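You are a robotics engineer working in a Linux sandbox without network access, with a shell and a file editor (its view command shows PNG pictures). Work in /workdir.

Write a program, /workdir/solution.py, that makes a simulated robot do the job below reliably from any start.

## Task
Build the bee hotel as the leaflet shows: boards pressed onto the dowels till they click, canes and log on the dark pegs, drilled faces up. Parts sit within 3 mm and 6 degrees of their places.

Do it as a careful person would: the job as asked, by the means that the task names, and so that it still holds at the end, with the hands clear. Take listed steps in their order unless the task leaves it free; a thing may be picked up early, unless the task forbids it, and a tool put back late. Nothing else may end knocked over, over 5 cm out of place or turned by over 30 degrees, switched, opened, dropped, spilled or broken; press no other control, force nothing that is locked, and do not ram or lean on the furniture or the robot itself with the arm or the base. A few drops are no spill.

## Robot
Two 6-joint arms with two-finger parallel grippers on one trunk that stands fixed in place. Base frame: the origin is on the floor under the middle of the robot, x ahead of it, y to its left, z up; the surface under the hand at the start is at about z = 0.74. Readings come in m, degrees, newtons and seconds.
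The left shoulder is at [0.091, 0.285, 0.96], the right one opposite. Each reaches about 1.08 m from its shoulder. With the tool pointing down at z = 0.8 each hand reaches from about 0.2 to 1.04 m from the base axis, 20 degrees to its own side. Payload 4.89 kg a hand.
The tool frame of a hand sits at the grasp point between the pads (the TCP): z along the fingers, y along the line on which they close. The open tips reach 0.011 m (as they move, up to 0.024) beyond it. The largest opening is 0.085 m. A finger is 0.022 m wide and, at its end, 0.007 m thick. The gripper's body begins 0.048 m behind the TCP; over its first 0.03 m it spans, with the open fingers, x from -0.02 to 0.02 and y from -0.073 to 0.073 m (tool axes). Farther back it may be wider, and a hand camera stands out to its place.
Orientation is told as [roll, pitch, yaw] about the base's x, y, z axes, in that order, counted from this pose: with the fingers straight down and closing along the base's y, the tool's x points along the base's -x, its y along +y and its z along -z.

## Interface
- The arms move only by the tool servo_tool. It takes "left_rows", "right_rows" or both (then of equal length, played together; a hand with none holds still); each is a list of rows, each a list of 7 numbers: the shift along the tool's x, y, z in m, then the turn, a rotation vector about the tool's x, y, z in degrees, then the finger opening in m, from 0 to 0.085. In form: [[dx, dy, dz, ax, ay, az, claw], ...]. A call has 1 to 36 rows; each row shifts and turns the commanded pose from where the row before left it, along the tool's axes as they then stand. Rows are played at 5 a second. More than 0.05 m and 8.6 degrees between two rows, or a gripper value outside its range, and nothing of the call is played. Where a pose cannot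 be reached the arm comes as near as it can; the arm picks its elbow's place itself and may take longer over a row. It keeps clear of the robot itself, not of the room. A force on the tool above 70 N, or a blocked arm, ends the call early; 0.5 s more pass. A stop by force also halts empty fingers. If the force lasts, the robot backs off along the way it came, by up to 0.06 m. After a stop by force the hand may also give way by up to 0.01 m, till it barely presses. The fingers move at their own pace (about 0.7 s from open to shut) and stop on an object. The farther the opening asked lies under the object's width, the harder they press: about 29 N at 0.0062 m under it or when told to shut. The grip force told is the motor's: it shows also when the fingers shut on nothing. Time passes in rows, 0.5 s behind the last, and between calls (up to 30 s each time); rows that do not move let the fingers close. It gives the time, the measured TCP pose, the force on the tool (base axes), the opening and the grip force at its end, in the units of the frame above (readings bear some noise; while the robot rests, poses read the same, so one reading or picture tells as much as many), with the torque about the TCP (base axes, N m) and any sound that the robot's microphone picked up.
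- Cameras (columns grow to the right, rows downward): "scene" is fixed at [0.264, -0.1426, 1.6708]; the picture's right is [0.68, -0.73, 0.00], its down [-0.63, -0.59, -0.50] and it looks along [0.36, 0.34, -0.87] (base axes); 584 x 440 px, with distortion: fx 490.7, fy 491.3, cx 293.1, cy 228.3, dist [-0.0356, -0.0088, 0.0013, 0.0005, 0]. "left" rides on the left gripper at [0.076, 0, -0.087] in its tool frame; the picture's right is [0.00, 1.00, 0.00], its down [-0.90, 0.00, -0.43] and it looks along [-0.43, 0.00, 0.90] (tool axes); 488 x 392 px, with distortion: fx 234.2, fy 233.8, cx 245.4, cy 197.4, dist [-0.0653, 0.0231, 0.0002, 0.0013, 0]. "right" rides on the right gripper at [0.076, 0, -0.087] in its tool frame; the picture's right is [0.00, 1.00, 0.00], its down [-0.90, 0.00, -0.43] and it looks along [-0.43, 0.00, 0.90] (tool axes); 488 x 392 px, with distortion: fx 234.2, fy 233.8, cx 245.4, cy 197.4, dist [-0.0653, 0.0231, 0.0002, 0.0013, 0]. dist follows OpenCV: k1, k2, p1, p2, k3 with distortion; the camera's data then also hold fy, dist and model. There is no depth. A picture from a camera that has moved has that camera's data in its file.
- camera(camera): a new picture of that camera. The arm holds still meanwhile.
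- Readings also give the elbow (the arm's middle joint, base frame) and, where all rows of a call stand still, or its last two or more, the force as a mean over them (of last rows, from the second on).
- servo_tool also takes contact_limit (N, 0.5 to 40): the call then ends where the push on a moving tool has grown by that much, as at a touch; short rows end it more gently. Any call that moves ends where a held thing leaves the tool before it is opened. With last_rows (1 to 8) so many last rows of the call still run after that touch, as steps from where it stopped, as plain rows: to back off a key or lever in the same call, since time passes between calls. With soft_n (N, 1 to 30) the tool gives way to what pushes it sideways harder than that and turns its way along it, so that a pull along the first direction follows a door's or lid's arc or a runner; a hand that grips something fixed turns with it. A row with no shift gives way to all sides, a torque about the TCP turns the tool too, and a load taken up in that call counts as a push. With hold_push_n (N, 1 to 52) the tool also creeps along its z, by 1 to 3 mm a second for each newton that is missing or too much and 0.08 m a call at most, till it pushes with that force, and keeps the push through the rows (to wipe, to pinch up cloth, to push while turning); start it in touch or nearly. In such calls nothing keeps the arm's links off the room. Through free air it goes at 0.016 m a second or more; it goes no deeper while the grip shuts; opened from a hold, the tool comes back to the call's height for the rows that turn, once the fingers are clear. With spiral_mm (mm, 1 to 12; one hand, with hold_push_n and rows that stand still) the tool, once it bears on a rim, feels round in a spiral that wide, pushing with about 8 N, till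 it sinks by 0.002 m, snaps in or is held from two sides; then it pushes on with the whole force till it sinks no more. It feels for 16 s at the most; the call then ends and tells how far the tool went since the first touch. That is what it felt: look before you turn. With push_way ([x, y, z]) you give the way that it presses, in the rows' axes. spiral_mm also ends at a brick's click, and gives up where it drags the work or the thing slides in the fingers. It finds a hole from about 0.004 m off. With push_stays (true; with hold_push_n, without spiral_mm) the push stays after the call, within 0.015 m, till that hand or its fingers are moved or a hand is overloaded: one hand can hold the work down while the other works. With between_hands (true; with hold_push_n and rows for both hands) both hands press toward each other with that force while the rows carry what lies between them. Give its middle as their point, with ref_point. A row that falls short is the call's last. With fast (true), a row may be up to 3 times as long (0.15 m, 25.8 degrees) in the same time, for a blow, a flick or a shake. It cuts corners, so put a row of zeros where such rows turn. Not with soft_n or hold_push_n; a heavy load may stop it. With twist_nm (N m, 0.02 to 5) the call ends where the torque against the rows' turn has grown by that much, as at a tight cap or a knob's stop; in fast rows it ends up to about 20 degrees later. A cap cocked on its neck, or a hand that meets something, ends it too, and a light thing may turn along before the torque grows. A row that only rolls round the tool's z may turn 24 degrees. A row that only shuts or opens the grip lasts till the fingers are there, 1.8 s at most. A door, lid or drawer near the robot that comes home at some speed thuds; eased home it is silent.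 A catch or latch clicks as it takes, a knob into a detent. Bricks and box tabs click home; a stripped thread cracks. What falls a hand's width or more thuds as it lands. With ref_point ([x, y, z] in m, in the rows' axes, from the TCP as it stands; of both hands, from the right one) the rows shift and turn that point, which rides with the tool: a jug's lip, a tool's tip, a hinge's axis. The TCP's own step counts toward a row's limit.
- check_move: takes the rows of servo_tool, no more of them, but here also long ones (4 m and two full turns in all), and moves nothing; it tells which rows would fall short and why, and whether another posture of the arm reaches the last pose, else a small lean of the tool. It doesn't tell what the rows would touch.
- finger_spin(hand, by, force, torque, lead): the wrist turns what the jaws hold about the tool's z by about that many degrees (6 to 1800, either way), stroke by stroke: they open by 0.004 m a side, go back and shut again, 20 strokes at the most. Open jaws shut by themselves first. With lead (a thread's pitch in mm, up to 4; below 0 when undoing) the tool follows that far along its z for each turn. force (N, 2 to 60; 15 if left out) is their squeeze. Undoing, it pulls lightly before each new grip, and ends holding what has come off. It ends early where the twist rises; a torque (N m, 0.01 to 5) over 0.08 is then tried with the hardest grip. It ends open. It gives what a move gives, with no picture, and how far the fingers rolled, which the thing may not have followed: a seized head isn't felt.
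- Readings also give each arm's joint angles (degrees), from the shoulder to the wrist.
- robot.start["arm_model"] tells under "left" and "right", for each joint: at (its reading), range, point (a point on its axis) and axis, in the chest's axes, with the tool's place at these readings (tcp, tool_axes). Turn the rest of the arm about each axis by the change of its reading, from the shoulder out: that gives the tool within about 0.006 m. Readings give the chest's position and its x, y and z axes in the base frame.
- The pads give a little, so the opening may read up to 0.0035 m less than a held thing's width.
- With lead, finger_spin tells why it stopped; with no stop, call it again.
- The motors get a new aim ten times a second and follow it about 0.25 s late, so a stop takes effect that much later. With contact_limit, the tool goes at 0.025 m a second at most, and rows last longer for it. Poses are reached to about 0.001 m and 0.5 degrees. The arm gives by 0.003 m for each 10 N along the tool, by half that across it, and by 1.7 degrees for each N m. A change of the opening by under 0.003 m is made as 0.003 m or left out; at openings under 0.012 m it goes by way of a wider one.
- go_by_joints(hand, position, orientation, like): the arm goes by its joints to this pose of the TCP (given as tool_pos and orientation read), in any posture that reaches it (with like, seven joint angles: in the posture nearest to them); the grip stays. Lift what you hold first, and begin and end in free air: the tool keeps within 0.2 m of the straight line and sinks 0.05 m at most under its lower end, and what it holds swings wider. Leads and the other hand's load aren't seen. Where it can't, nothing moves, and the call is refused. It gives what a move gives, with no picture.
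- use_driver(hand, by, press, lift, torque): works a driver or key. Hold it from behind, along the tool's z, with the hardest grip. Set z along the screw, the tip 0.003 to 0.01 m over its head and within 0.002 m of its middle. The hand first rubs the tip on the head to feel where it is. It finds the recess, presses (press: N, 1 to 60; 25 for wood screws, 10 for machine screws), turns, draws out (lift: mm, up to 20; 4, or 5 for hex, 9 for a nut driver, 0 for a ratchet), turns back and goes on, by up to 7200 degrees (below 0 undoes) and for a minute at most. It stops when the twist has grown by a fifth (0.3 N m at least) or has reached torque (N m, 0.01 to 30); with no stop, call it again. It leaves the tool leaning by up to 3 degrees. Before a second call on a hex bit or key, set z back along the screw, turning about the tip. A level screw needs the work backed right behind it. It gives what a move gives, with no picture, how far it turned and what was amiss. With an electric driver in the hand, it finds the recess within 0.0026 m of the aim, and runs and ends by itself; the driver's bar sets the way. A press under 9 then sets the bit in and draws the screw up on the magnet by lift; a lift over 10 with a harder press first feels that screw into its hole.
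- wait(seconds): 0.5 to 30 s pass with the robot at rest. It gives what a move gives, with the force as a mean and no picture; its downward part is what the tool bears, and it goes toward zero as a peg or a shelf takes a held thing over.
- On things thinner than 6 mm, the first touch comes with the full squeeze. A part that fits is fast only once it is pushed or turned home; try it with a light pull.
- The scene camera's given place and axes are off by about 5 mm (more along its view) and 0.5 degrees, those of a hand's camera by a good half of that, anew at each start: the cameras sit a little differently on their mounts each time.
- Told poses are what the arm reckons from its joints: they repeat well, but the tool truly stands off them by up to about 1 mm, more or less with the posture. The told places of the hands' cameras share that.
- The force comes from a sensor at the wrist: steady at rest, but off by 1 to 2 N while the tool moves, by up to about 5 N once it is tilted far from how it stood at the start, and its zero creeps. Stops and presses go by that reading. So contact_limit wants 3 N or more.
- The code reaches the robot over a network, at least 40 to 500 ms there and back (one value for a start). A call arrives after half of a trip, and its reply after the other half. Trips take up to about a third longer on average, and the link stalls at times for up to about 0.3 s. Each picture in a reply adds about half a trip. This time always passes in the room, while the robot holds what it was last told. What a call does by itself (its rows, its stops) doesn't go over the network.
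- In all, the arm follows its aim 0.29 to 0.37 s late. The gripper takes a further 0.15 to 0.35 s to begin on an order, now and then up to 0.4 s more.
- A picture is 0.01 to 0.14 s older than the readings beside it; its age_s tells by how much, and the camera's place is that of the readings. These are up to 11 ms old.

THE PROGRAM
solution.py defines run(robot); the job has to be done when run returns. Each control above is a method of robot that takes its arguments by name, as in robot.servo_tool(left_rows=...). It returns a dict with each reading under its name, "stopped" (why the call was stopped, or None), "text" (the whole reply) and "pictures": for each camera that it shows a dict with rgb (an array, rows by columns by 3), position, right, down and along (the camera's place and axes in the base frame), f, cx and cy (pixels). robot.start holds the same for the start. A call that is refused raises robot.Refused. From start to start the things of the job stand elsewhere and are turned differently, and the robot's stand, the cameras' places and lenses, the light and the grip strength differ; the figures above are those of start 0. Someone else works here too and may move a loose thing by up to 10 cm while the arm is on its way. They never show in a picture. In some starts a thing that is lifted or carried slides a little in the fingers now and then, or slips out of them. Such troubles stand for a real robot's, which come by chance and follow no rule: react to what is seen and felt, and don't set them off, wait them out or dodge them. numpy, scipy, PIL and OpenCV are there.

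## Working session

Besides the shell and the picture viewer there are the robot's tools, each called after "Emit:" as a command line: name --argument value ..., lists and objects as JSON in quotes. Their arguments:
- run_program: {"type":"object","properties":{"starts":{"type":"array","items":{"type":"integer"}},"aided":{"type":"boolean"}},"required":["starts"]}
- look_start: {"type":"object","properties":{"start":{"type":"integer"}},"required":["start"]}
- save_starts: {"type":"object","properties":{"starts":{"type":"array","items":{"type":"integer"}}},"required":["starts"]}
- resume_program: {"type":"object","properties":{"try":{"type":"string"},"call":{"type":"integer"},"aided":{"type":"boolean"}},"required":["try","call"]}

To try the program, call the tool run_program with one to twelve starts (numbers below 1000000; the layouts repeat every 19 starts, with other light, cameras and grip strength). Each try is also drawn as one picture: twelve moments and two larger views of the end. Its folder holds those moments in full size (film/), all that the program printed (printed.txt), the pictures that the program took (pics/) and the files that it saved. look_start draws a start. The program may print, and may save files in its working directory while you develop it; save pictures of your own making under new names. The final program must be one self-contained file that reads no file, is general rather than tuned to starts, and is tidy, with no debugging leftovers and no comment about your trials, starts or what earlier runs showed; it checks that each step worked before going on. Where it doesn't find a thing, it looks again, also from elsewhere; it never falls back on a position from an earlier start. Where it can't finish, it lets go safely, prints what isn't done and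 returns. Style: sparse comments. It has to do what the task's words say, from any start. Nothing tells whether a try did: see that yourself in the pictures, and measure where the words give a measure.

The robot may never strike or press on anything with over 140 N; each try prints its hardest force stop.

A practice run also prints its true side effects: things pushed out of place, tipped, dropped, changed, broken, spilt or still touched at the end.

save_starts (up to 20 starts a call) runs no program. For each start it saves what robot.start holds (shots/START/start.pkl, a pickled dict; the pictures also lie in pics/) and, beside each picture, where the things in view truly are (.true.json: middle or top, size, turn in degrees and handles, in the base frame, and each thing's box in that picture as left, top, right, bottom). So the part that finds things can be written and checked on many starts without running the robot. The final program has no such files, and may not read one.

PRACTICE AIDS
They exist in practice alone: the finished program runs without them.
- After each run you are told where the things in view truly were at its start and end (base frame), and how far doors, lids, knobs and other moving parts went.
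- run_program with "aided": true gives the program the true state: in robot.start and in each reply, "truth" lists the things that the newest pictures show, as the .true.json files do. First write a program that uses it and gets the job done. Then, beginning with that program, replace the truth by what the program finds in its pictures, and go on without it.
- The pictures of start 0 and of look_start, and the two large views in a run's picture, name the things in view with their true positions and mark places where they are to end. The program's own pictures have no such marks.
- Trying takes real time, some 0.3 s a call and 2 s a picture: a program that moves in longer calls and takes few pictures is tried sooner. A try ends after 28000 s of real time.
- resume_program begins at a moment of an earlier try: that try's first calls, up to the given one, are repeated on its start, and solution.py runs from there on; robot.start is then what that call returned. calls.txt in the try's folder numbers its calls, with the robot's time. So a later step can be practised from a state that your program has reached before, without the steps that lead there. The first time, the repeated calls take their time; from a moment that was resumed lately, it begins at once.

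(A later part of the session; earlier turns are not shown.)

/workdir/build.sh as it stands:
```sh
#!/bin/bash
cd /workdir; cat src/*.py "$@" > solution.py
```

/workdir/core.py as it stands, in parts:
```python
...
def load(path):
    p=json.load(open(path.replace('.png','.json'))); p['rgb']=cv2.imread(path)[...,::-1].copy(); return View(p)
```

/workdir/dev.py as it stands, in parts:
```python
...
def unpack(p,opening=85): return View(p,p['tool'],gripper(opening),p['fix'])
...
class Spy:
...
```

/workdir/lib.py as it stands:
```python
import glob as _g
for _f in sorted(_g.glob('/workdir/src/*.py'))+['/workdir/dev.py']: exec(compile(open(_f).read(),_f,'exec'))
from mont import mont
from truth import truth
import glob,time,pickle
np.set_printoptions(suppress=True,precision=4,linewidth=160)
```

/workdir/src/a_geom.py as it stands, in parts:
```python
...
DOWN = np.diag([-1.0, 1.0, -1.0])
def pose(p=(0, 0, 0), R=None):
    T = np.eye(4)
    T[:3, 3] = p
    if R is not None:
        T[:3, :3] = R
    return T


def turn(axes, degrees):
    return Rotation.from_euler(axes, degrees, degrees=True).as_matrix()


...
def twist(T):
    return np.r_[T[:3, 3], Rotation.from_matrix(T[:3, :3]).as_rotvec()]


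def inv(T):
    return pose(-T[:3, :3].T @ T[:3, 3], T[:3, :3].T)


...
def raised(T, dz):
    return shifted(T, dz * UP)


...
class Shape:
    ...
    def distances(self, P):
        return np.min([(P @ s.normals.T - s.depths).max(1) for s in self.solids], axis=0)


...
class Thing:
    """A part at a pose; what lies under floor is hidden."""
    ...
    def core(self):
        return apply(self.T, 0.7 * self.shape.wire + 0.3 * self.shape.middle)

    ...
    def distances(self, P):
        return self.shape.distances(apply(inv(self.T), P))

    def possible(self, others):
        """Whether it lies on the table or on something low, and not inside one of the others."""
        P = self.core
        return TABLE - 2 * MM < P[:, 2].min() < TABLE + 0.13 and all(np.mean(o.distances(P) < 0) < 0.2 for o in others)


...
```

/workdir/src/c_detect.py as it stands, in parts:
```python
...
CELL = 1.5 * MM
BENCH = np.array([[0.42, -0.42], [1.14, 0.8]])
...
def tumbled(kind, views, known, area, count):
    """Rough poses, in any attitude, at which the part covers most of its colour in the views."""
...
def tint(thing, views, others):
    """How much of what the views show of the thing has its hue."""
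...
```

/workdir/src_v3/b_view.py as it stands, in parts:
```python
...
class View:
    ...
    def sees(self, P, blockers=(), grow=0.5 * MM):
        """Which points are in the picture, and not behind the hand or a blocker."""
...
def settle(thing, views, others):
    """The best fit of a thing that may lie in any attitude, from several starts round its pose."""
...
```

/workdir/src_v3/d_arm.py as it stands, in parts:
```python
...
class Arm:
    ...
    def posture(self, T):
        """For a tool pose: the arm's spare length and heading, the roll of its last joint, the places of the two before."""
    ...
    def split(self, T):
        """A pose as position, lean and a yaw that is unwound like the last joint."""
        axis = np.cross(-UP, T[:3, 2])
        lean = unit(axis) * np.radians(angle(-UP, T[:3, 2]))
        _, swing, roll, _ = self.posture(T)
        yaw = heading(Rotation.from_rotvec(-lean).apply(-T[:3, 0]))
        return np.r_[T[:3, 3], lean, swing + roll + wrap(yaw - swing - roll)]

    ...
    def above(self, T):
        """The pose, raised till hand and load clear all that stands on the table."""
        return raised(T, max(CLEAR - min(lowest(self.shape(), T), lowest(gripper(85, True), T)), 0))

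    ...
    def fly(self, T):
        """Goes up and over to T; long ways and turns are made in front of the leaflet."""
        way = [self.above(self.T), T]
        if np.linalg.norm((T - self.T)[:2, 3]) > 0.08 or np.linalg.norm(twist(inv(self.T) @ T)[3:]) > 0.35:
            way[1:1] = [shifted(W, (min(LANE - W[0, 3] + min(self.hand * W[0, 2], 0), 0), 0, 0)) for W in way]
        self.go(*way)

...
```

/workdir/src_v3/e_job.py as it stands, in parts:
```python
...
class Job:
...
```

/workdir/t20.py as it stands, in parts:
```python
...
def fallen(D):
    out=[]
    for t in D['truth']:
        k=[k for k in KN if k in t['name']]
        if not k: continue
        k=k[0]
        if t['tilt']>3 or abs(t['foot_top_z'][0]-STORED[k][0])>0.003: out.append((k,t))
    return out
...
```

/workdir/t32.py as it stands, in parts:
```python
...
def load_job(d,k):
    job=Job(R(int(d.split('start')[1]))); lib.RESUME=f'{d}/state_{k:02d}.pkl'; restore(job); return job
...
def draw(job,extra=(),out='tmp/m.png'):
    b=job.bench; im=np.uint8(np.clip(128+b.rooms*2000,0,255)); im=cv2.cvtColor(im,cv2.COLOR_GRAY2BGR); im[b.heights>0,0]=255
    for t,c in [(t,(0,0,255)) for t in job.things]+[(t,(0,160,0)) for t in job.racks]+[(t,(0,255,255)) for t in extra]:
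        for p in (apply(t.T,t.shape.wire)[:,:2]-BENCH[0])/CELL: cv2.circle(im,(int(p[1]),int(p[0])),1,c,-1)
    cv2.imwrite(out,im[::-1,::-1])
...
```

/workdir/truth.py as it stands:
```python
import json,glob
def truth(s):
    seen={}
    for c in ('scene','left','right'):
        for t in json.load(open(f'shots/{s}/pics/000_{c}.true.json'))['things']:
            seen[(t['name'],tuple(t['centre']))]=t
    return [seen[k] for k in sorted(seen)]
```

```bash
cd /workdir && export OMP_NUM_THREADS=1 OPENBLAS_NUM_THREADS=1; cat t22.py t31.py | head -60; cat > t51.py <<'EOF'
from lib import *
for d,b,F in pickle.load(open('tmp/fallen.pkl','rb')):
    if (d[14:],b)!=('18',1): continue
    D=pickle.load(open(f'{d}/drop{b}.pkl','rb')); V=[unpack(p) for p in D['views']]
    for k,T,c,new,sh in F:
        if not new or k!='cane': continue
        known=[Thing('back',D['hotel'])]+[Thing(*t) for t in D['loose']]+[Thing(f[0],f[1]) for f in F if f[1] is not T]
        vs=sorted([v for v in V if v.sees(c[None])[0]],key=lambda v:abs(np.linalg.norm(v.T[:3,3]-c)-0.33))[:4]
        area=c[:2]+[0.03,-0.02]+np.array([[-0.18],[0.18]]); print(c)
        for G in tumbled(k,vs,known,area,3):
            S,share=settle(Thing(k,G),vs,known); t=Thing(k,S)
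            print(Thing(k,G).middle,t.middle,share,t.possible(known),t.core[:,2].min(),[(o.kind,np.mean(o.distances(t.core)<0)) for o in known if np.mean(o.distances(t.core)<0)>0],tint(t,vs,known))
EOF
python3 t51.py
```

```text
from t20 import *

def cases(kinds):
    seen=set()
    for d in sorted(glob.glob('runs/026*')):
        for b in range(3):
            D=pickle.load(open(f'{d}/drop{b}.pkl','rb'))
            known=[Thing('back',D['hotel'])]+[Thing(*t) for t in D['loose']]
            for k,t in fallen(D):
                c=np.array(t['centre']); key=(d,k,tuple(np.round(c,2)))
                if key in seen or c[2]<0.7 or k not in kinds or any(np.linalg.norm(o.middle-c)<0.012 and o.kind==k for o in known): continue
                seen.add(key)
                vs=[unpack(p) for p in D['views']]
                vs=[v for v in vs if v.sees(c[None])[0]]
                vs=sorted(vs,key=lambda v:np.linalg.norm(v.T[:3,3]-c))[:5]
                others=[np.array(u['centre']) for u in D['truth'] if k in u['name']]
                yield f'{d[14:]}.{b}',k,t,c,vs,known,others
if __name__=='__main__':
  for name,k,t,c,vs,known,others in cases(sys.argv[1:]):
    t0=time.time()
    area=c[:2]+[0.03,-0.02]+np.array([[-0.17],[0.17]])
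    out=[]
    for score,T in tumbled(k,vs,known,area,6):
        th=Thing(k,T); e0=np.linalg.norm(th.middle-c)
        th.T,share=fit(th,vs,known,TUMBLED,th.T@pose(th.shape.middle),(8,6,4,3,2))
        e=np.linalg.norm(th.middle-c); eo=min(np.linalg.norm(th.middle-o) for o in others)
        out.append((share,score,e0*1000,e*1000,angle(th.T[:3,2],UP),'T' if e<0.004 else 'o' if eo<0.004 else '-'))
    print(name,k,t['tilt'],len(vs),'%.1fs'%(time.time()-t0),' | '.join('%.2f %.3f %.0f>%.0f %.0f%s'%o for o in sorted(out,reverse=True)[:3]),flush=True)
from t27 import *
import lib; lib.note=lambda *a:None
class R:
    def __init__(s,n): s.start=pickle.load(open(f'shots/{n}/start.pkl','rb'))
def first(d):
    n=int(d.split('start')[1]); job=Job(R(n))
    fs=[f for f in sorted(glob.glob(d+'/pics/*_left.png')+glob.glob(d+'/pics/*_right.png')) if not f.split('/')[-1].startswith('000')][:14]
    vs=[load_view(f,fix=(job.left if 'left' in f else job.right).fix) for f in fs]
    right,left,close=vs[:4],vs[4:10],vs[10:]
    return job,n,right,left,close
if __name__=='__main__':
 for d in sys.argv[1:]:
    job,n,right,left,close=first(d); tr=truth(n)
    ok=job.find_hotel(left,BENCH); a=job.calibrate(job.left,left,close,RESTING); b=job.calibrate(job.right,right,[],RESTING/1000)
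    out=f'{d} {ok} {a} {b} {tshow(job.left.fix)} {tshow(job.right.fix)}\n   '
    for t in tr:
        th=from_truth(t); th.floor=STORED.get(th.kind,(0,TABLE))[1]
        if th.kind=='cane': th.T[2,3]=0.752
        T,sh=fit(th,left+right,[],reaches=(6,4,3,2)); out+=' %s %.1f %.2f'%(th.kind,np.linalg.norm((T-th.T)[:2,3])*1000,sh)
    print(out,flush=True)
[ 0.751 -0.053  0.748]
[ 0.7513 -0.0531  0.7488] [ 0.7517 -0.0529  0.7427] 0.8733037039968349 False 0.7357455191297178 [] 0.92537236
[ 0.7509 -0.052   0.7527] [ 0.7516 -0.053   0.7428] 0.9094665145661789 False 0.736365422322835 [] 0.92339426
[ 0.7507 -0.0427  0.7498] [ 0.7517 -0.0528  0.7428] 0.8851635776531909 False 0.7359793740503653 [] 0.9226552
```

```bash
cd /workdir && export OMP_NUM_THREADS=1 OPENBLAS_NUM_THREADS=1; cat > t52.py <<'EOF'
from t32 import *
ims=[]
for d in sorted(glob.glob('runs/029_*')):
    job=load_job(d,0); b=job.bench
    e=[]
    for y in (-0.2,0,0.2,0.35,0.45,0.55):
        j=int((y-BENCH[0,1])/CELL); e.append(np.median(np.argmax(b.rooms[:,j-20:j+20]>0,0))*CELL+BENCH[0,0])
    print(d,'front %.3f end %.3f'%(b.front,b.end),np.round(e,3))
    draw(job); ims.append(cv2.resize(cv2.imread('tmp/m.png'),None,fx=.6,fy=.6,interpolation=cv2.INTER_AREA))
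cv2.imwrite('tmp/m.png',np.vstack([np.hstack(ims[i:i+3]) for i in range(0,len(ims),3)]))
EOF
python3 t52.py
```

```text
runs/029_start20 front 0.533 end 0.820 [0.536 0.534 0.534 0.536 0.536 0.536]
runs/029_start23 front 0.535 end 0.820 [0.536 0.536 0.536 0.536 0.536 0.536]
runs/029_start24 front 0.533 end 0.820 [0.537 0.536 0.536 0.536 0.536 0.536]
runs/029_start25 front 0.485 end 0.820 [0.486 0.486 0.486 0.486 0.486 0.486]
runs/029_start26 front 0.485 end 0.820 [0.486 0.486 0.486 0.486 0.486 0.486]
runs/029_start27 front 0.533 end 0.820 [0.536 0.534 0.534 0.536 0.536 0.536]
runs/029_start28 front 0.535 end 0.820 [0.537 0.537 0.536 0.537 0.537 0.537]
runs/029_start29 front 0.485 end 0.820 [0.486 0.486 0.486 0.486 0.486 0.486]
runs/029_start30 front 0.583 end 0.820 [0.584 0.584 0.584 0.584 0.584 0.584]
runs/029_start32 front 0.434 end 0.677 [0.436 0.436 0.436 0.436 0.436 0.435]
runs/029_start33 front 0.535 end 0.775 [0.536 0.536 0.536 0.536 0.536 0.537]
runs/029_start36 front 0.535 end 0.820 [0.536 0.536 0.536 0.536 0.536 0.537]
```

View /workdir/tmp/m.png

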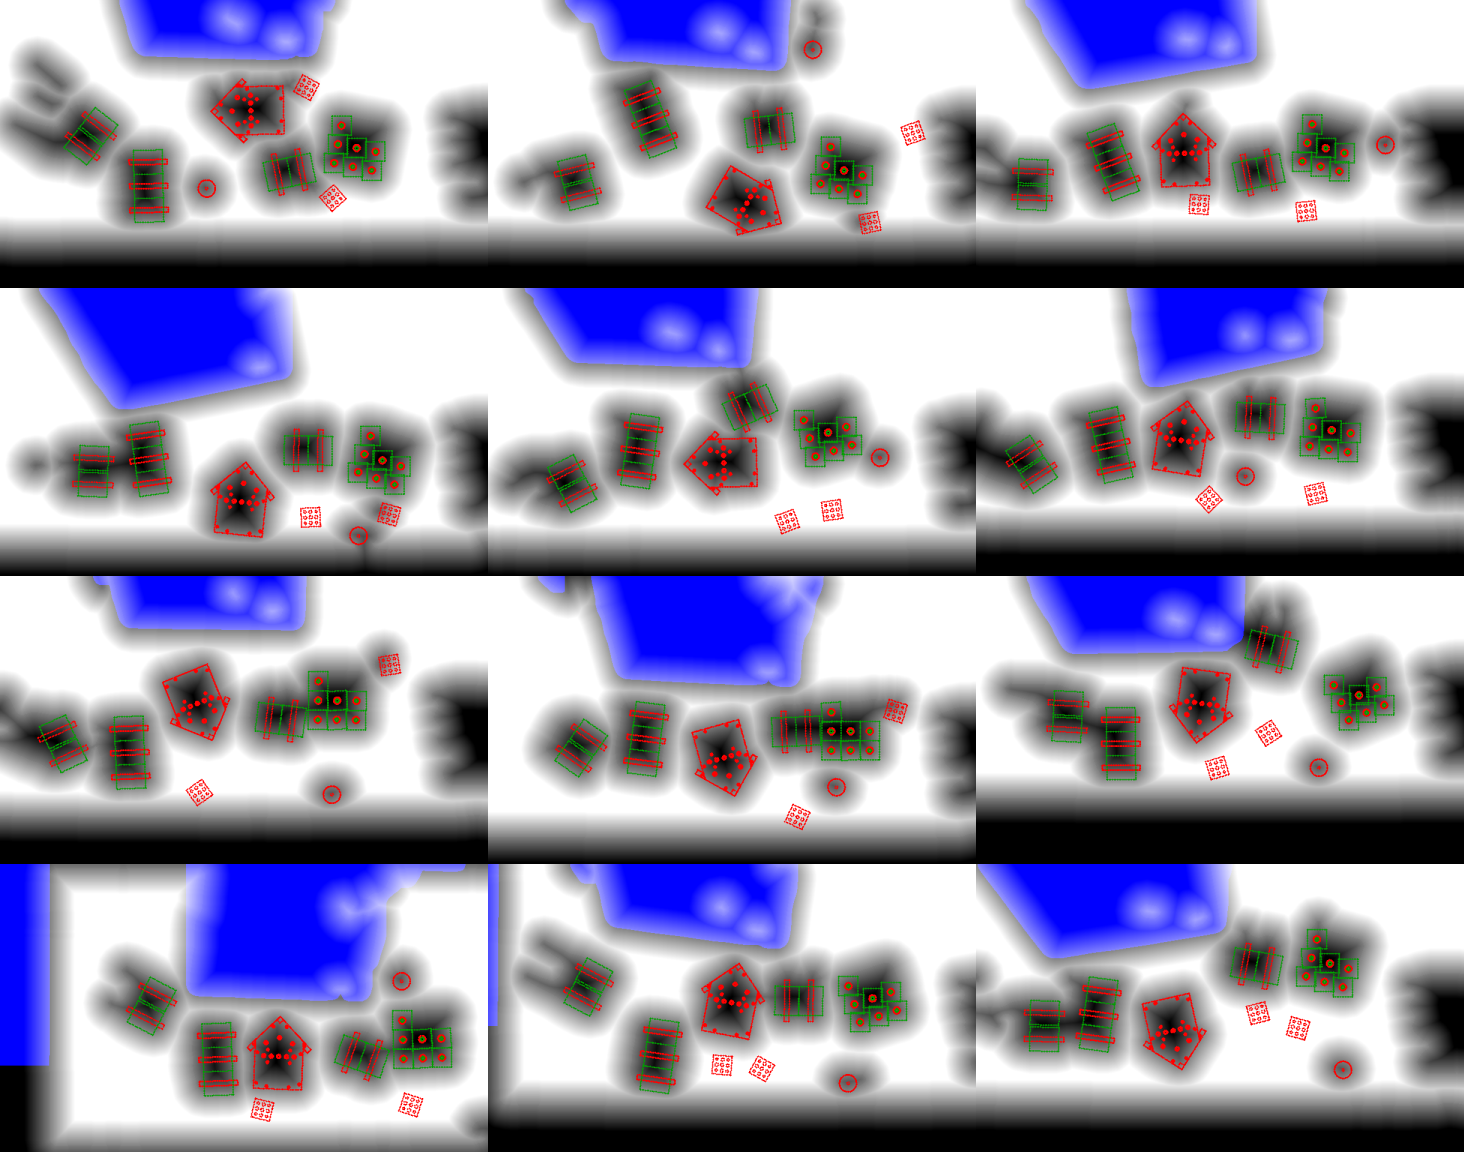

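```bash
cd /workdir && tail -40 solution.py; cat runs/031_start0/printed.txt | cut -c1-220 | head -70; cat runs/030_start0/printed.txt | cut -c1-260 | head -50
```

```text
    d=(t['centre']-thing.middle)@thing.T[:3,:3]*1000
    return 'true %s tilt %s'%(np.round(d,1),t['tilt']) if np.linalg.norm(d)<40 else ''
def checkpoint(job):
    b=job.bench
    st=dict(calls=Spy.calls,hotel=job.hotel.T,n=len(job.built),loose=[(t.kind,t.T,t.floor,t in job.strays) for t in job.loose],racks=[(t.kind,t.T) for t in job.racks],bench=(b.rooms.astype(np.float16),b.heights.astype(np.float16),b.front,b.end),fix=(job.left.fix,job.right.fix),claw=job.left.claw)
    import gzip
    _pickle.dump(st,gzip.open('state_%02d.pkl'%len(job.built),'wb')); note('checkpoint',len(job.built),'call',Spy.calls,STEPS[len(job.built)].kind,'cpu %.0f'%_time.process_time())
    if len(job.built)>=STOPAT: raise SystemExit('stop')
def restore(job):
    if not RESUME: return
    import gzip
    st=_pickle.load(gzip.open(RESUME,'rb')); Spy.calls=st['calls']
    job.built=list(STEPS[:st['n']]); sh=SHAPES['back']
    for s in job.built: sh=sh.joined(SHAPES[s.kind],s.place)
    job.hotel=Thing('back',st['hotel'],shape=sh); job.loose=[Thing(*t[:3]) for t in st['loose']]; job.racks=[Thing(*t) for t in st['racks']]
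    job.strays=[t for t,u in zip(job.loose,st['loose']) if u[3]]
    b=job.bench=Bench.__new__(Bench); b.rooms,b.heights,b.front,b.end=st['bench']; b.rooms=b.rooms.astype(np.float32); b.heights=b.heights.astype(np.float32); b.cells=grid(BENCH,TABLE,CELL)
    job.left.fix[:],job.right.fix[:]=st['fix']; job.left.claw=st['claw']

MAXTROUBLE=99; STOPAT=99
def stop_here():
    global MAXTROUBLE
    MAXTROUBLE-=1
    if MAXTROUBLE<0: raise SystemExit('too many troubles')
def run(robot):
    robot=Spy(robot); job=Job(robot); arm=job.left
    job.right.fly(job.right.rest); arm.fly(arm.rest)
    for front in (0.43,0.5,0.58):
      for y in (0.1,0.2,0.3,0.35,0.4,0.45,0.5,0.55,0.6):
        for hd in (-30,-45,-60,-75):
            R=turn('z',hd)@turn('y',90)@turn('z',-90)
            R=R if abs(R[2,1])>0.9 else R@turn('z',90)
            T=pose((front-0.02,y,0.746),R); A=arm.above(T)
            a,b=arm.split(arm.T),arm.split(A); W=[pose(c[:3],Rotation.from_rotvec(c[3:6]).as_matrix()@turn('z',c[6])@DOWN) for c in np.linspace(a,b,15)]+[raised(T,0.14),raised(T,0.07),T]
            rows=[[*twist(inv(P)@Q)[:3],*np.degrees(twist(inv(P)@Q)[3:]),0.03] for P,Q in zip(W,W[1:])]
            try: t=robot.check_move(left_rows=[list(map(float,r)) for r in rows])['text']
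            except robot.Refused as e: t='REFUSED '+str(e)
            p=arm.posture(T); import re
            t=re.sub(r'left hand would fall short: row [\d, ]*','',t)
            note(front,y,hd,'rel %.0f'%(hd-p.swing),'swing %.0f roll %.0f spare %.2f'%(p.swing,p.roll,p.spare),np.round(p.joints,2).tolist(),t[:50].replace('\n',' | '))
0.43 -0.25 -40 90 camy 1 swing -58 roll -90 spare 0.21 [[0.22, -0.09, 0.75], [0.34, -0.02, 0.65]] left hand would fall short: row 10 (row 10: the arm would meet the robot's body; short by 0.065 m and 0.0 degrees; no clear posture reaches the last pose from her
0.43 -0.25 -40 -90 camy -1 swing -58 roll 90 spare 0.21 [[0.22, -0.09, 0.75], [0.34, -0.02, 0.65]] left hand would fall short: row 10 (row 10: the arm would meet the robot's body; short by 0.064 m and 0.0 degrees; no clear posture reaches the last pose from he
0.43 -0.25 0 90 camy 1 swing -69 roll -90 spare 0.08 [[0.17, -0.25, 0.75], [0.29, -0.2, 0.65]] left hand would fall short: row 8, 9, 10 (row 8: the arm would meet the other arm; short by 0.079 m and 15.0 degrees; no clear posture reaches the last pose from her
0.43 -0.25 0 -90 camy -1 swing -69 roll 90 spare 0.08 [[0.17, -0.25, 0.75], [0.29, -0.2, 0.65]] left hand would fall short: row 8, 9, 10 (row 8: the arm would meet the other arm; short by 0.079 m and 15.0 degrees; no clear posture reaches the last pose from he
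0.43 -0.25 40 90 camy 1 swing -70 roll 90 spare -0.02 [[0.22, -0.41, 0.75], [0.35, -0.36, 0.85]] left hand would fall short: row 6, 7, 8, 9, 10 (row 6: the arm would meet the robot's body; short by 0.063 m and 9.0 degrees; no clear posture reaches the last pos
0.43 -0.25 40 -90 camy -1 swing -70 roll -90 spare -0.02 [[0.22, -0.41, 0.75], [0.35, -0.36, 0.85]] left hand would fall short: row 6, 7, 8, 9, 10 (row 6: the arm would meet the robot's body; short by 0.02 m and 7.0 degrees; no clear posture reaches the last p
0.43 -0.1 -40 90 camy 1 swing -46 roll -90 spare 0.33 [[0.22, 0.06, 0.75], [0.32, 0.15, 0.65]] left hand would fall short: row 10 (row 10: joint 4 at its end (1 is at the shoulder); short by 0.061 m and 0.0 degrees; no clear posture reaches the last pose from 
0.43 -0.1 -40 -90 camy -1 swing -46 roll 90 spare 0.33 [[0.22, 0.06, 0.75], [0.32, 0.15, 0.65]] left hand would fall short: row 10 (row 10: joint 4 at its end (1 is at the shoulder); short by 0.061 m and 1.0 degrees; no clear posture reaches the last pose from
0.43 -0.1 0 90 camy 1 swing -64 roll -90 spare 0.21 [[0.17, -0.1, 0.75], [0.29, -0.04, 0.65]] left hand would fall short: row 8, 9, 10 (row 8: the arm would meet the robot's body; short by 0.008 m and 2.0 degrees; no clear posture reaches the last pose from he
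0.43 -0.1 0 -90 camy -1 swing -64 roll 90 spare 0.21 [[0.17, -0.1, 0.75], [0.29, -0.04, 0.65]] left hand would fall short: row 8, 9, 10 (row 8: the arm would meet the robot's body; short by 0.008 m and 2.0 degrees; no clear posture reaches the last pose from h
0.43 -0.1 40 90 camy 1 swing -65 roll 90 spare 0.13 [[0.22, -0.26, 0.75], [0.35, -0.2, 0.85]] left hand would fall short: row 6, 7, 8, 9, 10 (row 6: the arm would meet the robot's body; short by 0.022 m and 4.0 degrees; no clear posture reaches the last pose f
0.43 -0.1 40 -90 camy -1 swing -65 roll -90 spare 0.13 [[0.22, -0.26, 0.75], [0.35, -0.2, 0.85]] left hand would fall short: row 6, 7, 8, 9, 10 (row 6: the arm would meet the robot's body; short by 0.049 m and 23.0 degrees; no clear posture reaches the last po
0.43 0.05 -40 90 camy 1 swing -23 roll -90 spare 0.43 [[0.22, 0.21, 0.75], [0.28, 0.33, 0.65]] left hand would fall short: row 6, 7, 8, 9, 10 (row 6: the arm would meet the robot's body; short by 0.038 m and 15.0 degrees; no clear posture reaches the last pose
0.43 0.05 -40 -90 camy -1 swing -23 roll 90 spare 0.43 [[0.22, 0.21, 0.75], [0.28, 0.33, 0.65]] left hand would fall short: row 6, 7, 8, 9, 10 (row 6: the arm would meet the robot's body; short by 0.038 m and 10.0 degrees; no clear posture reaches the last pos
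0.43 0.05 0 90 camy 1 swing -53 roll -90 spare 0.34 [[0.17, 0.05, 0.75], [0.28, 0.13, 0.65]] left hand would fall short: row 8, 9, 10 (row 8: the arm would meet the robot's body; short by 0.006 m and 2.0 degrees; no clear posture reaches the last pose from her
0.43 0.05 0 -90 camy -1 swing -53 roll 90 spare 0.34 [[0.17, 0.05, 0.75], [0.28, 0.13, 0.65]] left hand would fall short: row 8, 9, 10 (row 8: the arm would meet the robot's body; short by 0.006 m and 2.0 degrees; no clear posture reaches the last pose from he
0.43 0.05 40 90 camy 1 swing -59 roll 90 spare 0.27 [[0.22, -0.11, 0.75], [0.34, -0.04, 0.85]] left hand would fall short: row 8, 9, 10 (row 8: the arm would meet the robot's body; short by 0.05 m and 13.0 degrees; no clear posture reaches the last pose from h
0.43 0.05 40 -90 camy -1 swing -59 roll -90 spare 0.27 [[0.22, -0.11, 0.75], [0.34, -0.04, 0.85]] left hand would fall short: row 6, 7, 8, 9, 10 (row 6: the arm would meet the robot's body; short by 0.047 m and 30.0 degrees; no clear posture reaches the last p
0.43 0.2 -40 90 camy 1 swing 28 roll -90 spare 0.48 [[0.22, 0.36, 0.75], [0.16, 0.47, 0.65]] left hand would fall short: row 6, 7, 8, 9, 10 (row 6: the arm would meet the robot's body; short by 0.031 m and 20.0 degrees; no clear posture reaches the last pose f
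0.43 0.2 -40 -90 camy -1 swing 28 roll 90 spare 0.48 [[0.22, 0.36, 0.75], [0.16, 0.47, 0.65]] left hand would fall short: row 6, 7, 8, 9, 10 (row 6: the arm would meet the robot's body; short by 0.031 m and 12.0 degrees; no clear posture reaches the last pose 
0.43 0.2 0 90 camy 1 swing -31 roll -90 spare 0.44 [[0.17, 0.2, 0.75], [0.24, 0.32, 0.65]] left hand would fall short: row 5, 6, 7, 8, 9, 10 (row 5: the arm would meet the robot's body; short by 0.006 m and 3.0 degrees; no clear posture reaches the last pose f
0.43 0.2 0 -90 camy -1 swing -31 roll 90 spare 0.44 [[0.17, 0.2, 0.75], [0.24, 0.32, 0.65]] left hand would fall short: row 5, 6, 7, 8, 9, 10 (row 5: the arm would meet the robot's body; short by 0.006 m and 3.0 degrees; no clear posture reaches the last pose 
0.43 0.2 40 90 camy 1 swing -47 roll -90 spare 0.32 [[0.22, 0.04, 0.75], [0.32, 0.14, 0.65]] left hand would fall short: row 8, 9, 10 (row 8: joint 5 at its end (1 is at the shoulder); short by 0.023 m and 9.0 degrees; no clear posture reaches the last pose fr
0.43 0.2 40 -90 camy -1 swing -47 roll 90 spare 0.32 [[0.22, 0.04, 0.75], [0.32, 0.14, 0.65]] left hand would fall short: row 8, 9, 10 (row 8: joint 5 at its end (1 is at the shoulder); short by 0.022 m and 14.0 degrees; no clear posture reaches the last pose 
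0.43 0.35 -40 90 camy 1 swing 74 roll 90 spare 0.65 [[0.22, 0.51, 0.75], [0.1, 0.54, 0.85]] left hand would fall short: row 8, 9, 10 (row 8: the arm would meet the robot's body; short by 0.01 m and 18.0 degrees; no clear posture reaches the last pose from here
0.43 0.35 -40 -90 camy -1 swing 74 roll -90 spare 0.65 [[0.22, 0.51, 0.75], [0.1, 0.54, 0.85]] left hand would fall short: row 8, 9, 10 (row 8: the arm would meet the robot's body; short by 0.009 m and 6.0 degrees; no clear posture reaches the last pose from h
0.43 0.35 0 90 camy 1 swing 57 roll -90 spare 0.50 [[0.17, 0.35, 0.75], [0.06, 0.42, 0.65]] left hand would fall short: row 5, 6, 7, 8, 9, 10 (row 5: the arm would meet the robot's body; short by 0.013 m and 11.0 degrees; no clear posture reaches the last pose
0.43 0.35 0 -90 camy -1 swing 57 roll 90 spare 0.50 [[0.17, 0.35, 0.75], [0.06, 0.42, 0.65]] left hand would fall short: row 5, 6, 7, 8, 9, 10 (row 5: the arm would meet the robot's body; short by 0.013 m and 11.0 degrees; no clear posture reaches the last pos
0.43 0.35 40 90 camy 1 swing -25 roll -90 spare 0.42 [[0.22, 0.19, 0.75], [0.28, 0.32, 0.65]] left hand would fall short: row 8, 9, 10 (row 8: the arm would meet the robot's body; short by 0.009 m and 6.0 degrees; no clear posture reaches the last pose from he
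0.43 0.35 40 -90 camy -1 swing -25 roll 90 spare 0.42 [[0.22, 0.19, 0.75], [0.28, 0.32, 0.65]] left hand would fall short: row 8, 9, 10 (row 8: the arm would meet the robot's body; short by 0.01 m and 11.0 degrees; no clear posture reaches the last pose from h
0.43 0.5 -40 90 camy 1 swing 83 roll 90 spare 0.54 [[0.22, 0.66, 0.75], [0.09, 0.67, 0.85]] every row is in reach
0.43 0.5 -40 -90 camy -1 swing 83 roll -90 spare 0.54 [[0.22, 0.66, 0.75], [0.09, 0.67, 0.85]] every row is in reach
0.43 0.5 0 90 camy 1 swing 123 roll 90 spare 0.70 [[0.17, 0.5, 0.75], [0.06, 0.43, 0.85]] left hand would fall short: row 5, 6, 7, 8, 9, 10 (row 5: the arm would meet the robot's body; short by 0.01 m and 18.0 degrees; no clear posture reaches the last pose fr
0.43 0.5 0 -90 camy -1 swing 123 roll -90 spare 0.70 [[0.17, 0.5, 0.75], [0.06, 0.43, 0.85]] left hand would fall short: row 5, 6, 7, 8, 9, 10 (row 5: the arm would meet the robot's body; short by 0.011 m and 8.0 degrees; no clear posture reaches the last pose
0.43 0.5 40 90 camy 1 swing 23 roll -90 spare 0.48 [[0.22, 0.34, 0.75], [0.17, 0.47, 0.65]] left hand would fall short: row 6, 7, 8, 9, 10 (row 6: the arm would meet the robot's body; short by 0.02 m and 12.0 degrees; no clear posture reaches the last pose fro
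0.43 0.5 40 -90 camy -1 swing 23 roll 90 spare 0.48 [[0.22, 0.34, 0.75], [0.17, 0.47, 0.65]] left hand would fall short: row 6, 7, 8, 9, 10 (row 6: the arm would meet the robot's body; short by 0.02 m and 19.0 degrees; no clear posture reaches the last pose fr
0.43 0.65 -40 90 camy 1 swing 86 roll 90 spare 0.40 [[0.22, 0.81, 0.75], [0.09, 0.82, 0.85]] every row is in reach
0.43 0.65 -40 -90 camy -1 swing 86 roll -90 spare 0.40 [[0.22, 0.81, 0.75], [0.09, 0.82, 0.85]] every row is in reach
0.43 0.65 0 90 camy 1 swing 97 roll 90 spare 0.57 [[0.17, 0.65, 0.75], [0.03, 0.63, 0.85]] left hand would fall short: row 6, 7, 8 (row 6: the arm would meet the robot's body; short by 0.022 m and 23.0 degrees; another posture of the arm reaches the last pose)
0.43 0.65 0 -90 camy -1 swing 97 roll -90 spare 0.57 [[0.17, 0.65, 0.75], [0.03, 0.63, 0.85]] left hand would fall short: row 6, 7, 8, 9, 10 (row 6: the arm would meet the robot's body; short by 0.026 m and 12.0 degrees; another posture of the arm reaches the 
0.43 0.65 40 90 camy 1 swing 72 roll -90 spare 0.48 [[0.22, 0.49, 0.75], [0.1, 0.54, 0.65]] left hand would fall short: row 5, 6, 7, 8, 9, 10 (row 5: the arm would meet the robot's body; short by 0.008 m and 3.0 degrees; no clear posture reaches the last pose 
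0.43 0.65 40 -90 camy -1 swing 72 roll 90 spare 0.48 [[0.22, 0.49, 0.75], [0.1, 0.54, 0.65]] left hand would fall short: row 5, 6, 7, 8, 9, 10 (row 5: the arm would meet the robot's body; short by 0.008 m and 5.0 degrees; no clear posture reaches the last pose
0.52 -0.25 -40 90 camy 1 swing -50 roll -90 spare 0.18 [[0.31, -0.09, 0.75], [0.42, -0.01, 0.65]] every row is in reach
0.52 -0.25 -40 -90 camy -1 swing -50 roll 90 spare 0.18 [[0.31, -0.09, 0.75], [0.42, -0.01, 0.65]] every row is in reach
0.52 -0.25 0 90 camy 1 swing -62 roll -90 spare 0.06 [[0.26, -0.25, 0.75], [0.38, -0.19, 0.65]] every row is in reach
0.52 -0.25 0 -90 camy -1 swing -62 roll 90 spare 0.06 [[0.26, -0.25, 0.75], [0.38, -0.19, 0.65]] every row is in reach
0.52 -0.25 40 90 camy 1 swing -64 roll 90 spare -0.04 [[0.31, -0.41, 0.75], [0.43, -0.35, 0.85]] left hand would fall short: row 6, 7, 8, 9, 10 (row 6: the arm would meet the robot's body; short by 0.038 m and 6.0 degrees; no clear posture reaches the last pos
0.52 -0.25 40 -90 camy -1 swing -64 roll -90 spare -0.04 [[0.31, -0.41, 0.75], [0.43, -0.35, 0.85]] left hand would fall short: row 6, 7, 8, 9, 10 (row 6: the arm would meet the robot's body; short by 0.055 m and 20.0 degrees; no clear posture reaches the last
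0.52 -0.1 -40 90 camy 1 swing -38 roll -90 spare 0.29 [[0.31, 0.06, 0.75], [0.4, 0.16, 0.65]] every row is in reach
0.52 -0.1 -40 -90 camy -1 swing -38 roll 90 spare 0.29 [[0.31, 0.06, 0.75], [0.4, 0.16, 0.65]] every row is in reach
```

```bash
cd /workdir && cut -c1-150 runs/031_start0/log.txt | grep -v '>' | awk '$3==-60 || $3==-45' | sed 's/\[\[.*\]\]//' | cut -c1-110; echo; grep -E "^0.5|^0.6" runs/030_start0/printed.txt | grep "camy 1" | grep "every row" | cut -c1-100
```

```text
0.43 0.1 -45 rel -40 swing -5 roll 90 spare 0.45  (row 10: the arm would meet the robot's body; shor
0.43 0.1 -60 rel -66 swing 6 roll 90 spare 0.44  (row 11: the arm would meet the robot's body; shor
0.43 0.2 -45 rel -76 swing 31 roll 90 spare 0.48  (row 10: the arm would meet the robot's body; shor
0.43 0.2 -60 rel -93 swing 33 roll -90 spare 0.60  (row 13: the arm would meet the robot's body; shor
0.43 0.3 -45 rel -107 swing 62 roll -90 spare 0.65  (row 14: the arm would meet the robot's body; shor
0.43 0.3 -60 rel -114 swing 54 roll -90 spare 0.58  (row 17: the arm would meet the robot's body; shor
0.43 0.35 -45 rel -115 swing 70 roll -90 spare 0.62  (row 14: the arm would meet the robot's body; shor
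0.43 0.35 -60 rel -121 swing 61 roll -90 spare 0.56  every row is in reach
0.43 0.4 -45 rel -120 swing 75 roll -90 spare 0.59  (row 13: the arm would meet the robot's body; shor
0.43 0.4 -60 rel -126 swing 66 roll -90 spare 0.53  every row is in reach
0.43 0.45 -45 rel -123 swing 78 roll -90 spare 0.56  every row is in reach
0.43 0.45 -60 rel -130 swing 70 roll -90 spare 0.49  every row is in reach
0.43 0.5 -45 rel -125 swing 80 roll -90 spare 0.52  every row is in reach
0.43 0.5 -60 rel -133 swing 73 roll -90 spare 0.45  every row is in reach
0.43 0.55 -45 rel -127 swing 82 roll -90 spare 0.47  every row is in reach
0.43 0.55 -60 rel -135 swing 75 roll -90 spare 0.41  every row is in reach
0.43 0.6 -45 rel -128 swing 83 roll -90 spare 0.43  every row is in reach
0.43 0.6 -60 rel -137 swing 77 roll -90 spare 0.37  every row is in reach
0.5 0.1 -45 rel -42 swing -3 roll 90 spare 0.41  (row 14: joint 4 at its end (1 is at the shoulder)
0.5 0.1 -60 rel -65 swing 5 roll 90 spare 0.39  (row 15: joint 4 at its end (1 is at the shoulder)
0.5 0.2 -45 rel -66 swing 21 roll 90 spare 0.44  (row 11: the arm would meet the robot's body; shor
0.5 0.2 -60 rel -85 swing 25 roll 90 spare 0.40  (row 14: the arm can't take that pose from this po
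0.5 0.3 -45 rel -88 swing 43 roll 90 spare 0.44  (row 12: the arm would meet the robot's body; shor
0.5 0.3 -60 rel -102 swing 42 roll -90 spare 0.51  every row is in reach
0.5 0.35 -45 rel -97 swing 52 roll -90 spare 0.56  every row is in reach
0.5 0.35 -60 rel -109 swing 49 roll -90 spare 0.49  every row is in reach
0.5 0.4 -45 rel -104 swing 59 roll -90 spare 0.53  every row is in reach
0.5 0.4 -60 rel -115 swing 55 roll -90 spare 0.47  every row is in reach
0.5 0.45 -45 rel -109 swing 64 roll -90 spare 0.51  every row is in reach
0.5 0.45 -60 rel -119 swing 59 roll -90 spare 0.44  every row is in reach
0.5 0.5 -45 rel -113 swing 68 roll -90 spare 0.47  every row is in reach
0.5 0.5 -60 rel -123 swing 63 roll -90 spare 0.41  every row is in reach
0.5 0.55 -45 rel -116 swing 71 roll -90 spare 0.43  every row is in reach
0.5 0.55 -60 rel -126 swing 66 roll -90 spare 0.37  every row is in reach
0.5 0.6 -45 rel -118 swing 73 roll -90 spare 0.39  every row is in reach
0.5 0.6 -60 rel -128 swing 68 roll -90 spare 0.33  every row is in reach
0.58 0.1 -45 rel -42 swing -3 roll 90 spare 0.36  (row 15: joint 4 at its end (1 is at the shoulder)
0.58 0.1 -60 rel -64 swing 4 roll 90 spare 0.33  (row 17: joint 4 at its end (1 is at the shoulder)
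0.58 0.2 -45 rel -60 swing 15 roll 90 spare 0.38  (row 15: joint 4 at its end (1 is at the shoulder)
0.58 0.2 -60 rel -79 swing 19 roll 90 spare 0.34  every row is in reach
0.58 0.3 -45 rel -78 swing 33 roll 90 spare 0.38  (row 16: joint 4 at its end (1 is at the shoulder)
0.58 0.3 -60 rel -93 swing 33 roll -90 spare 0.43  (row 14: the arm can't take that pose from this po
0.58 0.35 -45 rel -85 swing 40 roll 90 spare 0.37  (row 14: the arm can't take that pose from this po
0.58 0.35 -60 rel -100 swing 40 roll -90 spare 0.42  every row is in reach
0.58 0.4 -45 rel -91 swing 46 roll -90 spare 0.46  (row 14: the arm can't take that pose from this po
0.58 0.4 -60 rel -105 swing 45 roll -90 spare 0.40  every row is in reach
0.58 0.45 -45 rel -97 swing 52 roll -90 spare 0.44  every row is in reach
0.58 0.45 -60 rel -110 swing 50 roll -90 spare 0.37  every row is in reach
0.58 0.5 -45 rel -101 swing 56 roll -90 spare 0.41  every row is in reach
0.58 0.5 -60 rel -114 swing 54 roll -90 spare 0.35  every row is in reach
0.58 0.55 -45 rel -105 swing 60 roll -90 spare 0.38  every row is in reach
0.58 0.55 -60 rel -117 swing 57 roll -90 spare 0.31  every row is in reach
0.58 0.6 -45 rel -108 swing 63 roll -90 spare 0.34  every row is in reach
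0.58 0.6 -60 rel -120 swing 60 roll -90 spare 0.28  every row is in reach

0.52 -0.25 -40 90 camy 1 swing -50 roll -90 spare 0.18 [[0.31, -0.09, 0.75], [0.42, -0.01, 0.65]] ev
0.52 -0.25 0 90 camy 1 swing -62 roll -90 spare 0.06 [[0.26, -0.25, 0.75], [0.38, -0.19, 0.65]] ever
0.52 -0.1 -40 90 camy 1 swing -38 roll -90 spare 0.29 [[0.31, 0.06, 0.75], [0.4, 0.16, 0.65]] every 
0.52 -0.1 0 90 camy 1 swing -55 roll -90 spare 0.19 [[0.26, -0.1, 0.75], [0.37, -0.02, 0.65]] every 
0.52 0.05 0 90 camy 1 swing -43 roll -90 spare 0.31 [[0.26, 0.05, 0.75], [0.35, 0.15, 0.65]] every r
0.52 0.5 -40 90 camy 1 swing 66 roll 90 spare 0.48 [[0.31, 0.66, 0.75], [0.19, 0.71, 0.85]] every ro
0.52 0.65 -40 90 camy 1 swing 73 roll 90 spare 0.36 [[0.31, 0.81, 0.75], [0.19, 0.84, 0.85]] every r
```

```bash
cd /workdir && cat > tmp/x.py <<'EOF'
def run(robot):
    robot=Spy(robot); job=Job(robot); arm=job.right
    job.left.fly(job.left.rest); arm.fly(arm.rest)
    import re
    for front in (0.435,0.485,0.535,0.585):
      for hd in (60,68):
        for y in (-0.05,0.05,0.1,0.15,0.2,0.25,0.3,0.35):
            R=turn('zyz',[90,90,hd])
            T=pose((front-0.013,y-0.016,0.746),R)@pose((0,0,-0.024)); B=T@pose((0,0,-0.09)); A=arm.above(B)
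            a,b=arm.split(arm.T),arm.split(A); W=[pose(c[:3],Rotation.from_rotvec(c[3:6]).as_matrix()@turn('z',c[6])@DOWN) for c in np.linspace(a,b,15)]+[raised(B,0.14),raised(B,0.07),B,T,raised(T,0.1),raised(T,0.2)]
            rows=[[*twist(inv(P)@Q)[:3],*np.degrees(twist(inv(P)@Q)[3:]),0.03] for P,Q in zip(W,W[1:])]
            try: t=robot.check_move(right_rows=[list(map(float,r)) for r in rows])['text']
            except robot.Refused as e: t='REFUSED '+str(e)
            p=arm.posture(T)
            t=re.sub(r'right hand would fall short: row [\d, ]*','',t)
            print(front,y,hd,'cam',np.round(R[:,0],2),'swing %.0f roll %.0f spare %.2f'%(p.swing,p.roll,p.spare),t[:60].replace('\n',' | '))
EOF
./build.sh dev.py tmp/x.py
```

```text
(no output)
```

Emit:
run_program --starts '[0]' --aided true

```text
start 0: the program ran to its end; ended at 15 s after 66 calls; force stops 0; side effects: none; picture: runs/032_start0/film.png
truly, at the start (base frame, m): back board middle [0.677, 0.279, 0.796], turned -78.0 degrees; cross board middle [0.701, 0.496, 0.783], turned -108.0 degrees; cross board middle [0.758, 0.478, 0.783], turned -108.0 degrees; cross board middle [0.815, 0.459, 0.783], turned -108.0 degrees; side board middle [0.723, 0.13, 0.783], turned -85.0 degrees; roof board middle [0.576, 0.649, 0.798], turned -108.0 degrees; side board middle [0.728, 0.07, 0.783], turned -85.0 degrees; roof board middle [0.639, 0.629, 0.798], turned -108.0 degrees; drilled block middle [0.831, 0.256, 0.782], turned -16.0 degrees; drilled block middle [0.516, 0.133, 0.782], turned -164.0 degrees; drilled log middle [0.592, 0.094, 0.782], turned -152.0 degrees; bamboo cane middle [0.617, -0.03, 0.794], turned -99.0 degrees; bamboo cane middle [0.61, -0.078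, 0.794], turned -99.0 degrees; bamboo cane middle [0.603, -0.125, 0.794], turned -99.0 degrees; bamboo cane middle [0.665, -0.037, 0.794], turned -99.0 degrees; bamboo cane middle [0.658, -0.085, 0.794], turned -99.0 degrees
truly, at the end (base frame, m): back board middle [0.677, 0.279, 0.796], turned -78.0 degrees; cross board middle [0.701, 0.496, 0.783], turned -108.0 degrees; cross board middle [0.758, 0.478, 0.783], turned -108.0 degrees; cross board middle [0.815, 0.459, 0.783], turned -108.0 degrees; side board middle [0.723, 0.13, 0.783], turned -85.0 degrees; roof board middle [0.576, 0.649, 0.798], turned -108.0 degrees; side board middle [0.728, 0.07, 0.783], turned -85.0 degrees; roof board middle [0.639, 0.629, 0.798], turned -108.0 degrees; drilled block middle [0.831, 0.256, 0.782], turned -16.0 degrees; drilled block middle [0.516, 0.133, 0.782], turned -164.0 degrees; drilled log middle [0.592, 0.094, 0.782], turned -152.0 degrees; bamboo cane middle [0.617, -0.03, 0.794], turned -99.0 degrees; bamboo cane middle [0.61, -0.078, 0.794], turned -99.0 degrees; bamboo cane middle [0.603, -0.125, 0.794], turned -99.0 degrees; bamboo cane middle [0.665, -0.037, 0.794], turned -99.0 degrees; bamboo cane middle [0.658, -0.085, 0.794], turned -99.0 degrees
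-0.  ] swing 45 roll -90 spare 0.14 every row is in reach
0.535 -0.05 68 cam [-0.93  0.37 -0.  ] swing -4 roll -90 spare 0.34 (row 14: the arm can't take that pose from this posture; sho
0.535 0.05 68 cam [-0.93  0.37 -0.  ] swing 11 roll -90 spare 0.31 (row 16: joint 4 at its end (1 is at the shoulder); short by
0.535 0.1 68 cam [-0.93  0.37 -0.  ] swing 18 roll -90 spare 0.29 (row 16: joint 4 at its end (1 is at the shoulder); short by
0.535 0.15 68 cam [-0.93  0.37 -0.  ] swing 24 roll -90 spare 0.26 (row 17: joint 4 at its end (1 is at the shoulder); short by
0.535 0.2 68 cam [-0.93  0.37 -0.  ] swing 29 roll -90 spare 0.23 every row is in reach
0.535 0.25 68 cam [-0.93  0.37 -0.  ] swing 34 roll -90 spare 0.20 every row is in reach
0.535 0.3 68 cam [-0.93  0.37 -0.  ] swing 38 roll -90 spare 0.17 every row is in reach
0.535 0.35 68 cam [-0.93  0.37 -0.  ] swing 42 roll -90 spare 0.13 every row is in reach
0.585 -0.05 60 cam [-0.87  0.5  -0.  ] swing -2 roll -90 spare 0.33 (row 16: joint 4 at its end (1 is at the shoulder); short by
0.585 0.05 60 cam [-0.87  0.5  -0.  ] swing 13 roll -90 spare 0.29 (row 16: joint 4 at its end (1 is at the shoulder); short by
0.585 0.1 60 cam [-0.87  0.5  -0.  ] swing 19 roll -90 spare 0.27 (row 16: joint 4 at its end (1 is at the shoulder); short by
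0.585 0.15 60 cam [-0.87  0.5  -0.  ] swing 25 roll -90 spare 0.24 every row is in reach
0.585 0.2 60 cam [-0.87  0.5  -0.  ] swing 30 roll -90 spare 0.21 every row is in reach
0.585 0.25 60 cam [-0.87  0.5  -0.  ] swing 35 roll -90 spare 0.18 every row is in reach
0.585 0.3 60 cam [-0.87  0.5  -0.  ] swing 39 roll -90 spare 0.15 every row is in reach
0.585 0.35 60 cam [-0.87  0.5  -0.  ] swing 42 roll -90 spare 0.11 every row is in reach
0.585 -0.05 68 cam [-0.93  0.37 -0.  ] swing -4 roll -90 spare 0.30 (row 14: the arm can't take that pose from this posture; sho
0.585 0.05 68 cam [-0.93  0.37 -0.  ] swing 10 roll -90 spare 0.28 every row is in reach
0.585 0.1 68 cam [-0.93  0.37 -0.  ] swing 16 roll -90 spare 0.25 every row is in reach
0.585 0.15 68 cam [-0.93  0.37 -0.  ] swing 22 roll -90 spare 0.23 every row is in reach
0.585 0.2 68 cam [-0.93  0.37 -0.  ] swing 27 roll -90 spare 0.20 every row is in reach
0.585 0.25 68 cam [-0.93  0.37 -0.  ] swing 31 roll -90 spare 0.17 every row is in reach
0.585 0.3 68 cam [-0.93  0.37 -0.  ] swing 35 roll -90 spare 0.14 every row is in reach
0.585 0.35 68 cam [-0.93  0.37 -0.  ] swing 39 roll -90 spare 0.10 every row is in reach
```

```bash
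cd /workdir && sed 's/cam \[.*\]//' runs/032_start0/printed.txt | head -42 | cut -c1-110
```

```text
0.435 -0.05 60  swing -3 roll -90 spare 0.43 (row 12: the arm would meet the robot's body; short by 0.022
0.435 0.05 60  swing 20 roll -90 spare 0.39 (row 10: the arm would meet the robot's body; short by 0.012
0.435 0.1 60  swing 28 roll -90 spare 0.36 (row 10: the arm would meet the robot's body; short by 0.009
0.435 0.15 60  swing 35 roll -90 spare 0.33 (row 14: joint 4 at its end (1 is at the shoulder); short by
0.435 0.2 60  swing 41 roll -90 spare 0.29 (row 15: joint 4 at its end (1 is at the shoulder); short by
0.435 0.25 60  swing 45 roll -90 spare 0.26 (row 16: joint 4 at its end (1 is at the shoulder); short by
0.435 0.3 60  swing 49 roll -90 spare 0.22 every row is in reach
0.435 0.35 60  swing 53 roll -90 spare 0.18 every row is in reach
0.435 -0.05 68  swing -6 roll -90 spare 0.42 every row is in reach
0.435 0.05 68  swing 15 roll -90 spare 0.38 (row 11: the arm would meet the robot's body; short by 0.005
0.435 0.1 68  swing 23 roll -90 spare 0.35 (row 14: joint 4 at its end (1 is at the shoulder); short by
0.435 0.15 68  swing 30 roll -90 spare 0.32 (row 15: joint 4 at its end (1 is at the shoulder); short by
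0.435 0.2 68  swing 36 roll -90 spare 0.29 (row 15: joint 4 at its end (1 is at the shoulder); short by
0.435 0.25 68  swing 41 roll -90 spare 0.26 (row 17: joint 4 at its end (1 is at the shoulder); short by
0.435 0.3 68  swing 45 roll -90 spare 0.22 every row is in reach
0.435 0.35 68  swing 49 roll -90 spare 0.18 every row is in reach
0.485 -0.05 60  swing -2 roll -90 spare 0.40 (row 12: the arm would meet the robot's body; short by 0.02 
0.485 0.05 60  swing 17 roll -90 spare 0.36 (row 14: joint 4 at its end (1 is at the shoulder); short by
0.485 0.1 60  swing 24 roll -90 spare 0.33 (row 14: joint 4 at its end (1 is at the shoulder); short by
0.485 0.15 60  swing 31 roll -90 spare 0.30 (row 15: joint 4 at its end (1 is at the shoulder); short by
0.485 0.2 60  swing 37 roll -90 spare 0.27 (row 16: joint 4 at its end (1 is at the shoulder); short by
0.485 0.25 60  swing 41 roll -90 spare 0.24 every row is in reach
0.485 0.3 60  swing 45 roll -90 spare 0.20 every row is in reach
0.485 0.35 60  swing 49 roll -90 spare 0.16 every row is in reach
0.485 -0.05 68  swing -5 roll -90 spare 0.38 (row 14: the arm can't take that pose from this posture; sho
0.485 0.05 68  swing 13 roll -90 spare 0.35 (row 15: joint 4 at its end (1 is at the shoulder); short by
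0.485 0.1 68  swing 20 roll -90 spare 0.32 (row 15: joint 4 at its end (1 is at the shoulder); short by
0.485 0.15 68  swing 27 roll -90 spare 0.29 (row 15: joint 4 at its end (1 is at the shoulder); short by
0.485 0.2 68  swing 32 roll -90 spare 0.26 (row 16: joint 4 at its end (1 is at the shoulder); short by
0.485 0.25 68  swing 37 roll -90 spare 0.23 every row is in reach
0.485 0.3 68  swing 42 roll -90 spare 0.19 every row is in reach
0.485 0.35 68  swing 45 roll -90 spare 0.16 every row is in reach
0.535 -0.05 60  swing -2 roll -90 spare 0.37 (row 15: joint 4 at its end (1 is at the shoulder); short by
0.535 0.05 60  swing 15 roll -90 spare 0.33 (row 15: joint 4 at its end (1 is at the shoulder); short by
0.535 0.1 60  swing 22 roll -90 spare 0.30 (row 15: joint 4 at its end (1 is at the shoulder); short by
0.535 0.15 60  swing 28 roll -90 spare 0.28 (row 16: joint 4 at its end (1 is at the shoulder); short by
0.535 0.2 60  swing 33 roll -90 spare 0.24 (row 17: joint 4 at its end (1 is at the shoulder); short by
0.535 0.25 60  swing 38 roll -90 spare 0.21 every row is in reach
0.535 0.3 60  swing 42 roll -90 spare 0.17 every row is in reach
0.535 0.35 60  swing 45 roll -90 spare 0.14 every row is in reach
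0.535 -0.05 68  swing -4 roll -90 spare 0.34 (row 14: the arm can't take that pose from this posture; sho
0.535 0.05 68  swing 11 roll -90 spare 0.31 (row 16: joint 4 at its end (1 is at the shoulder); short by
```

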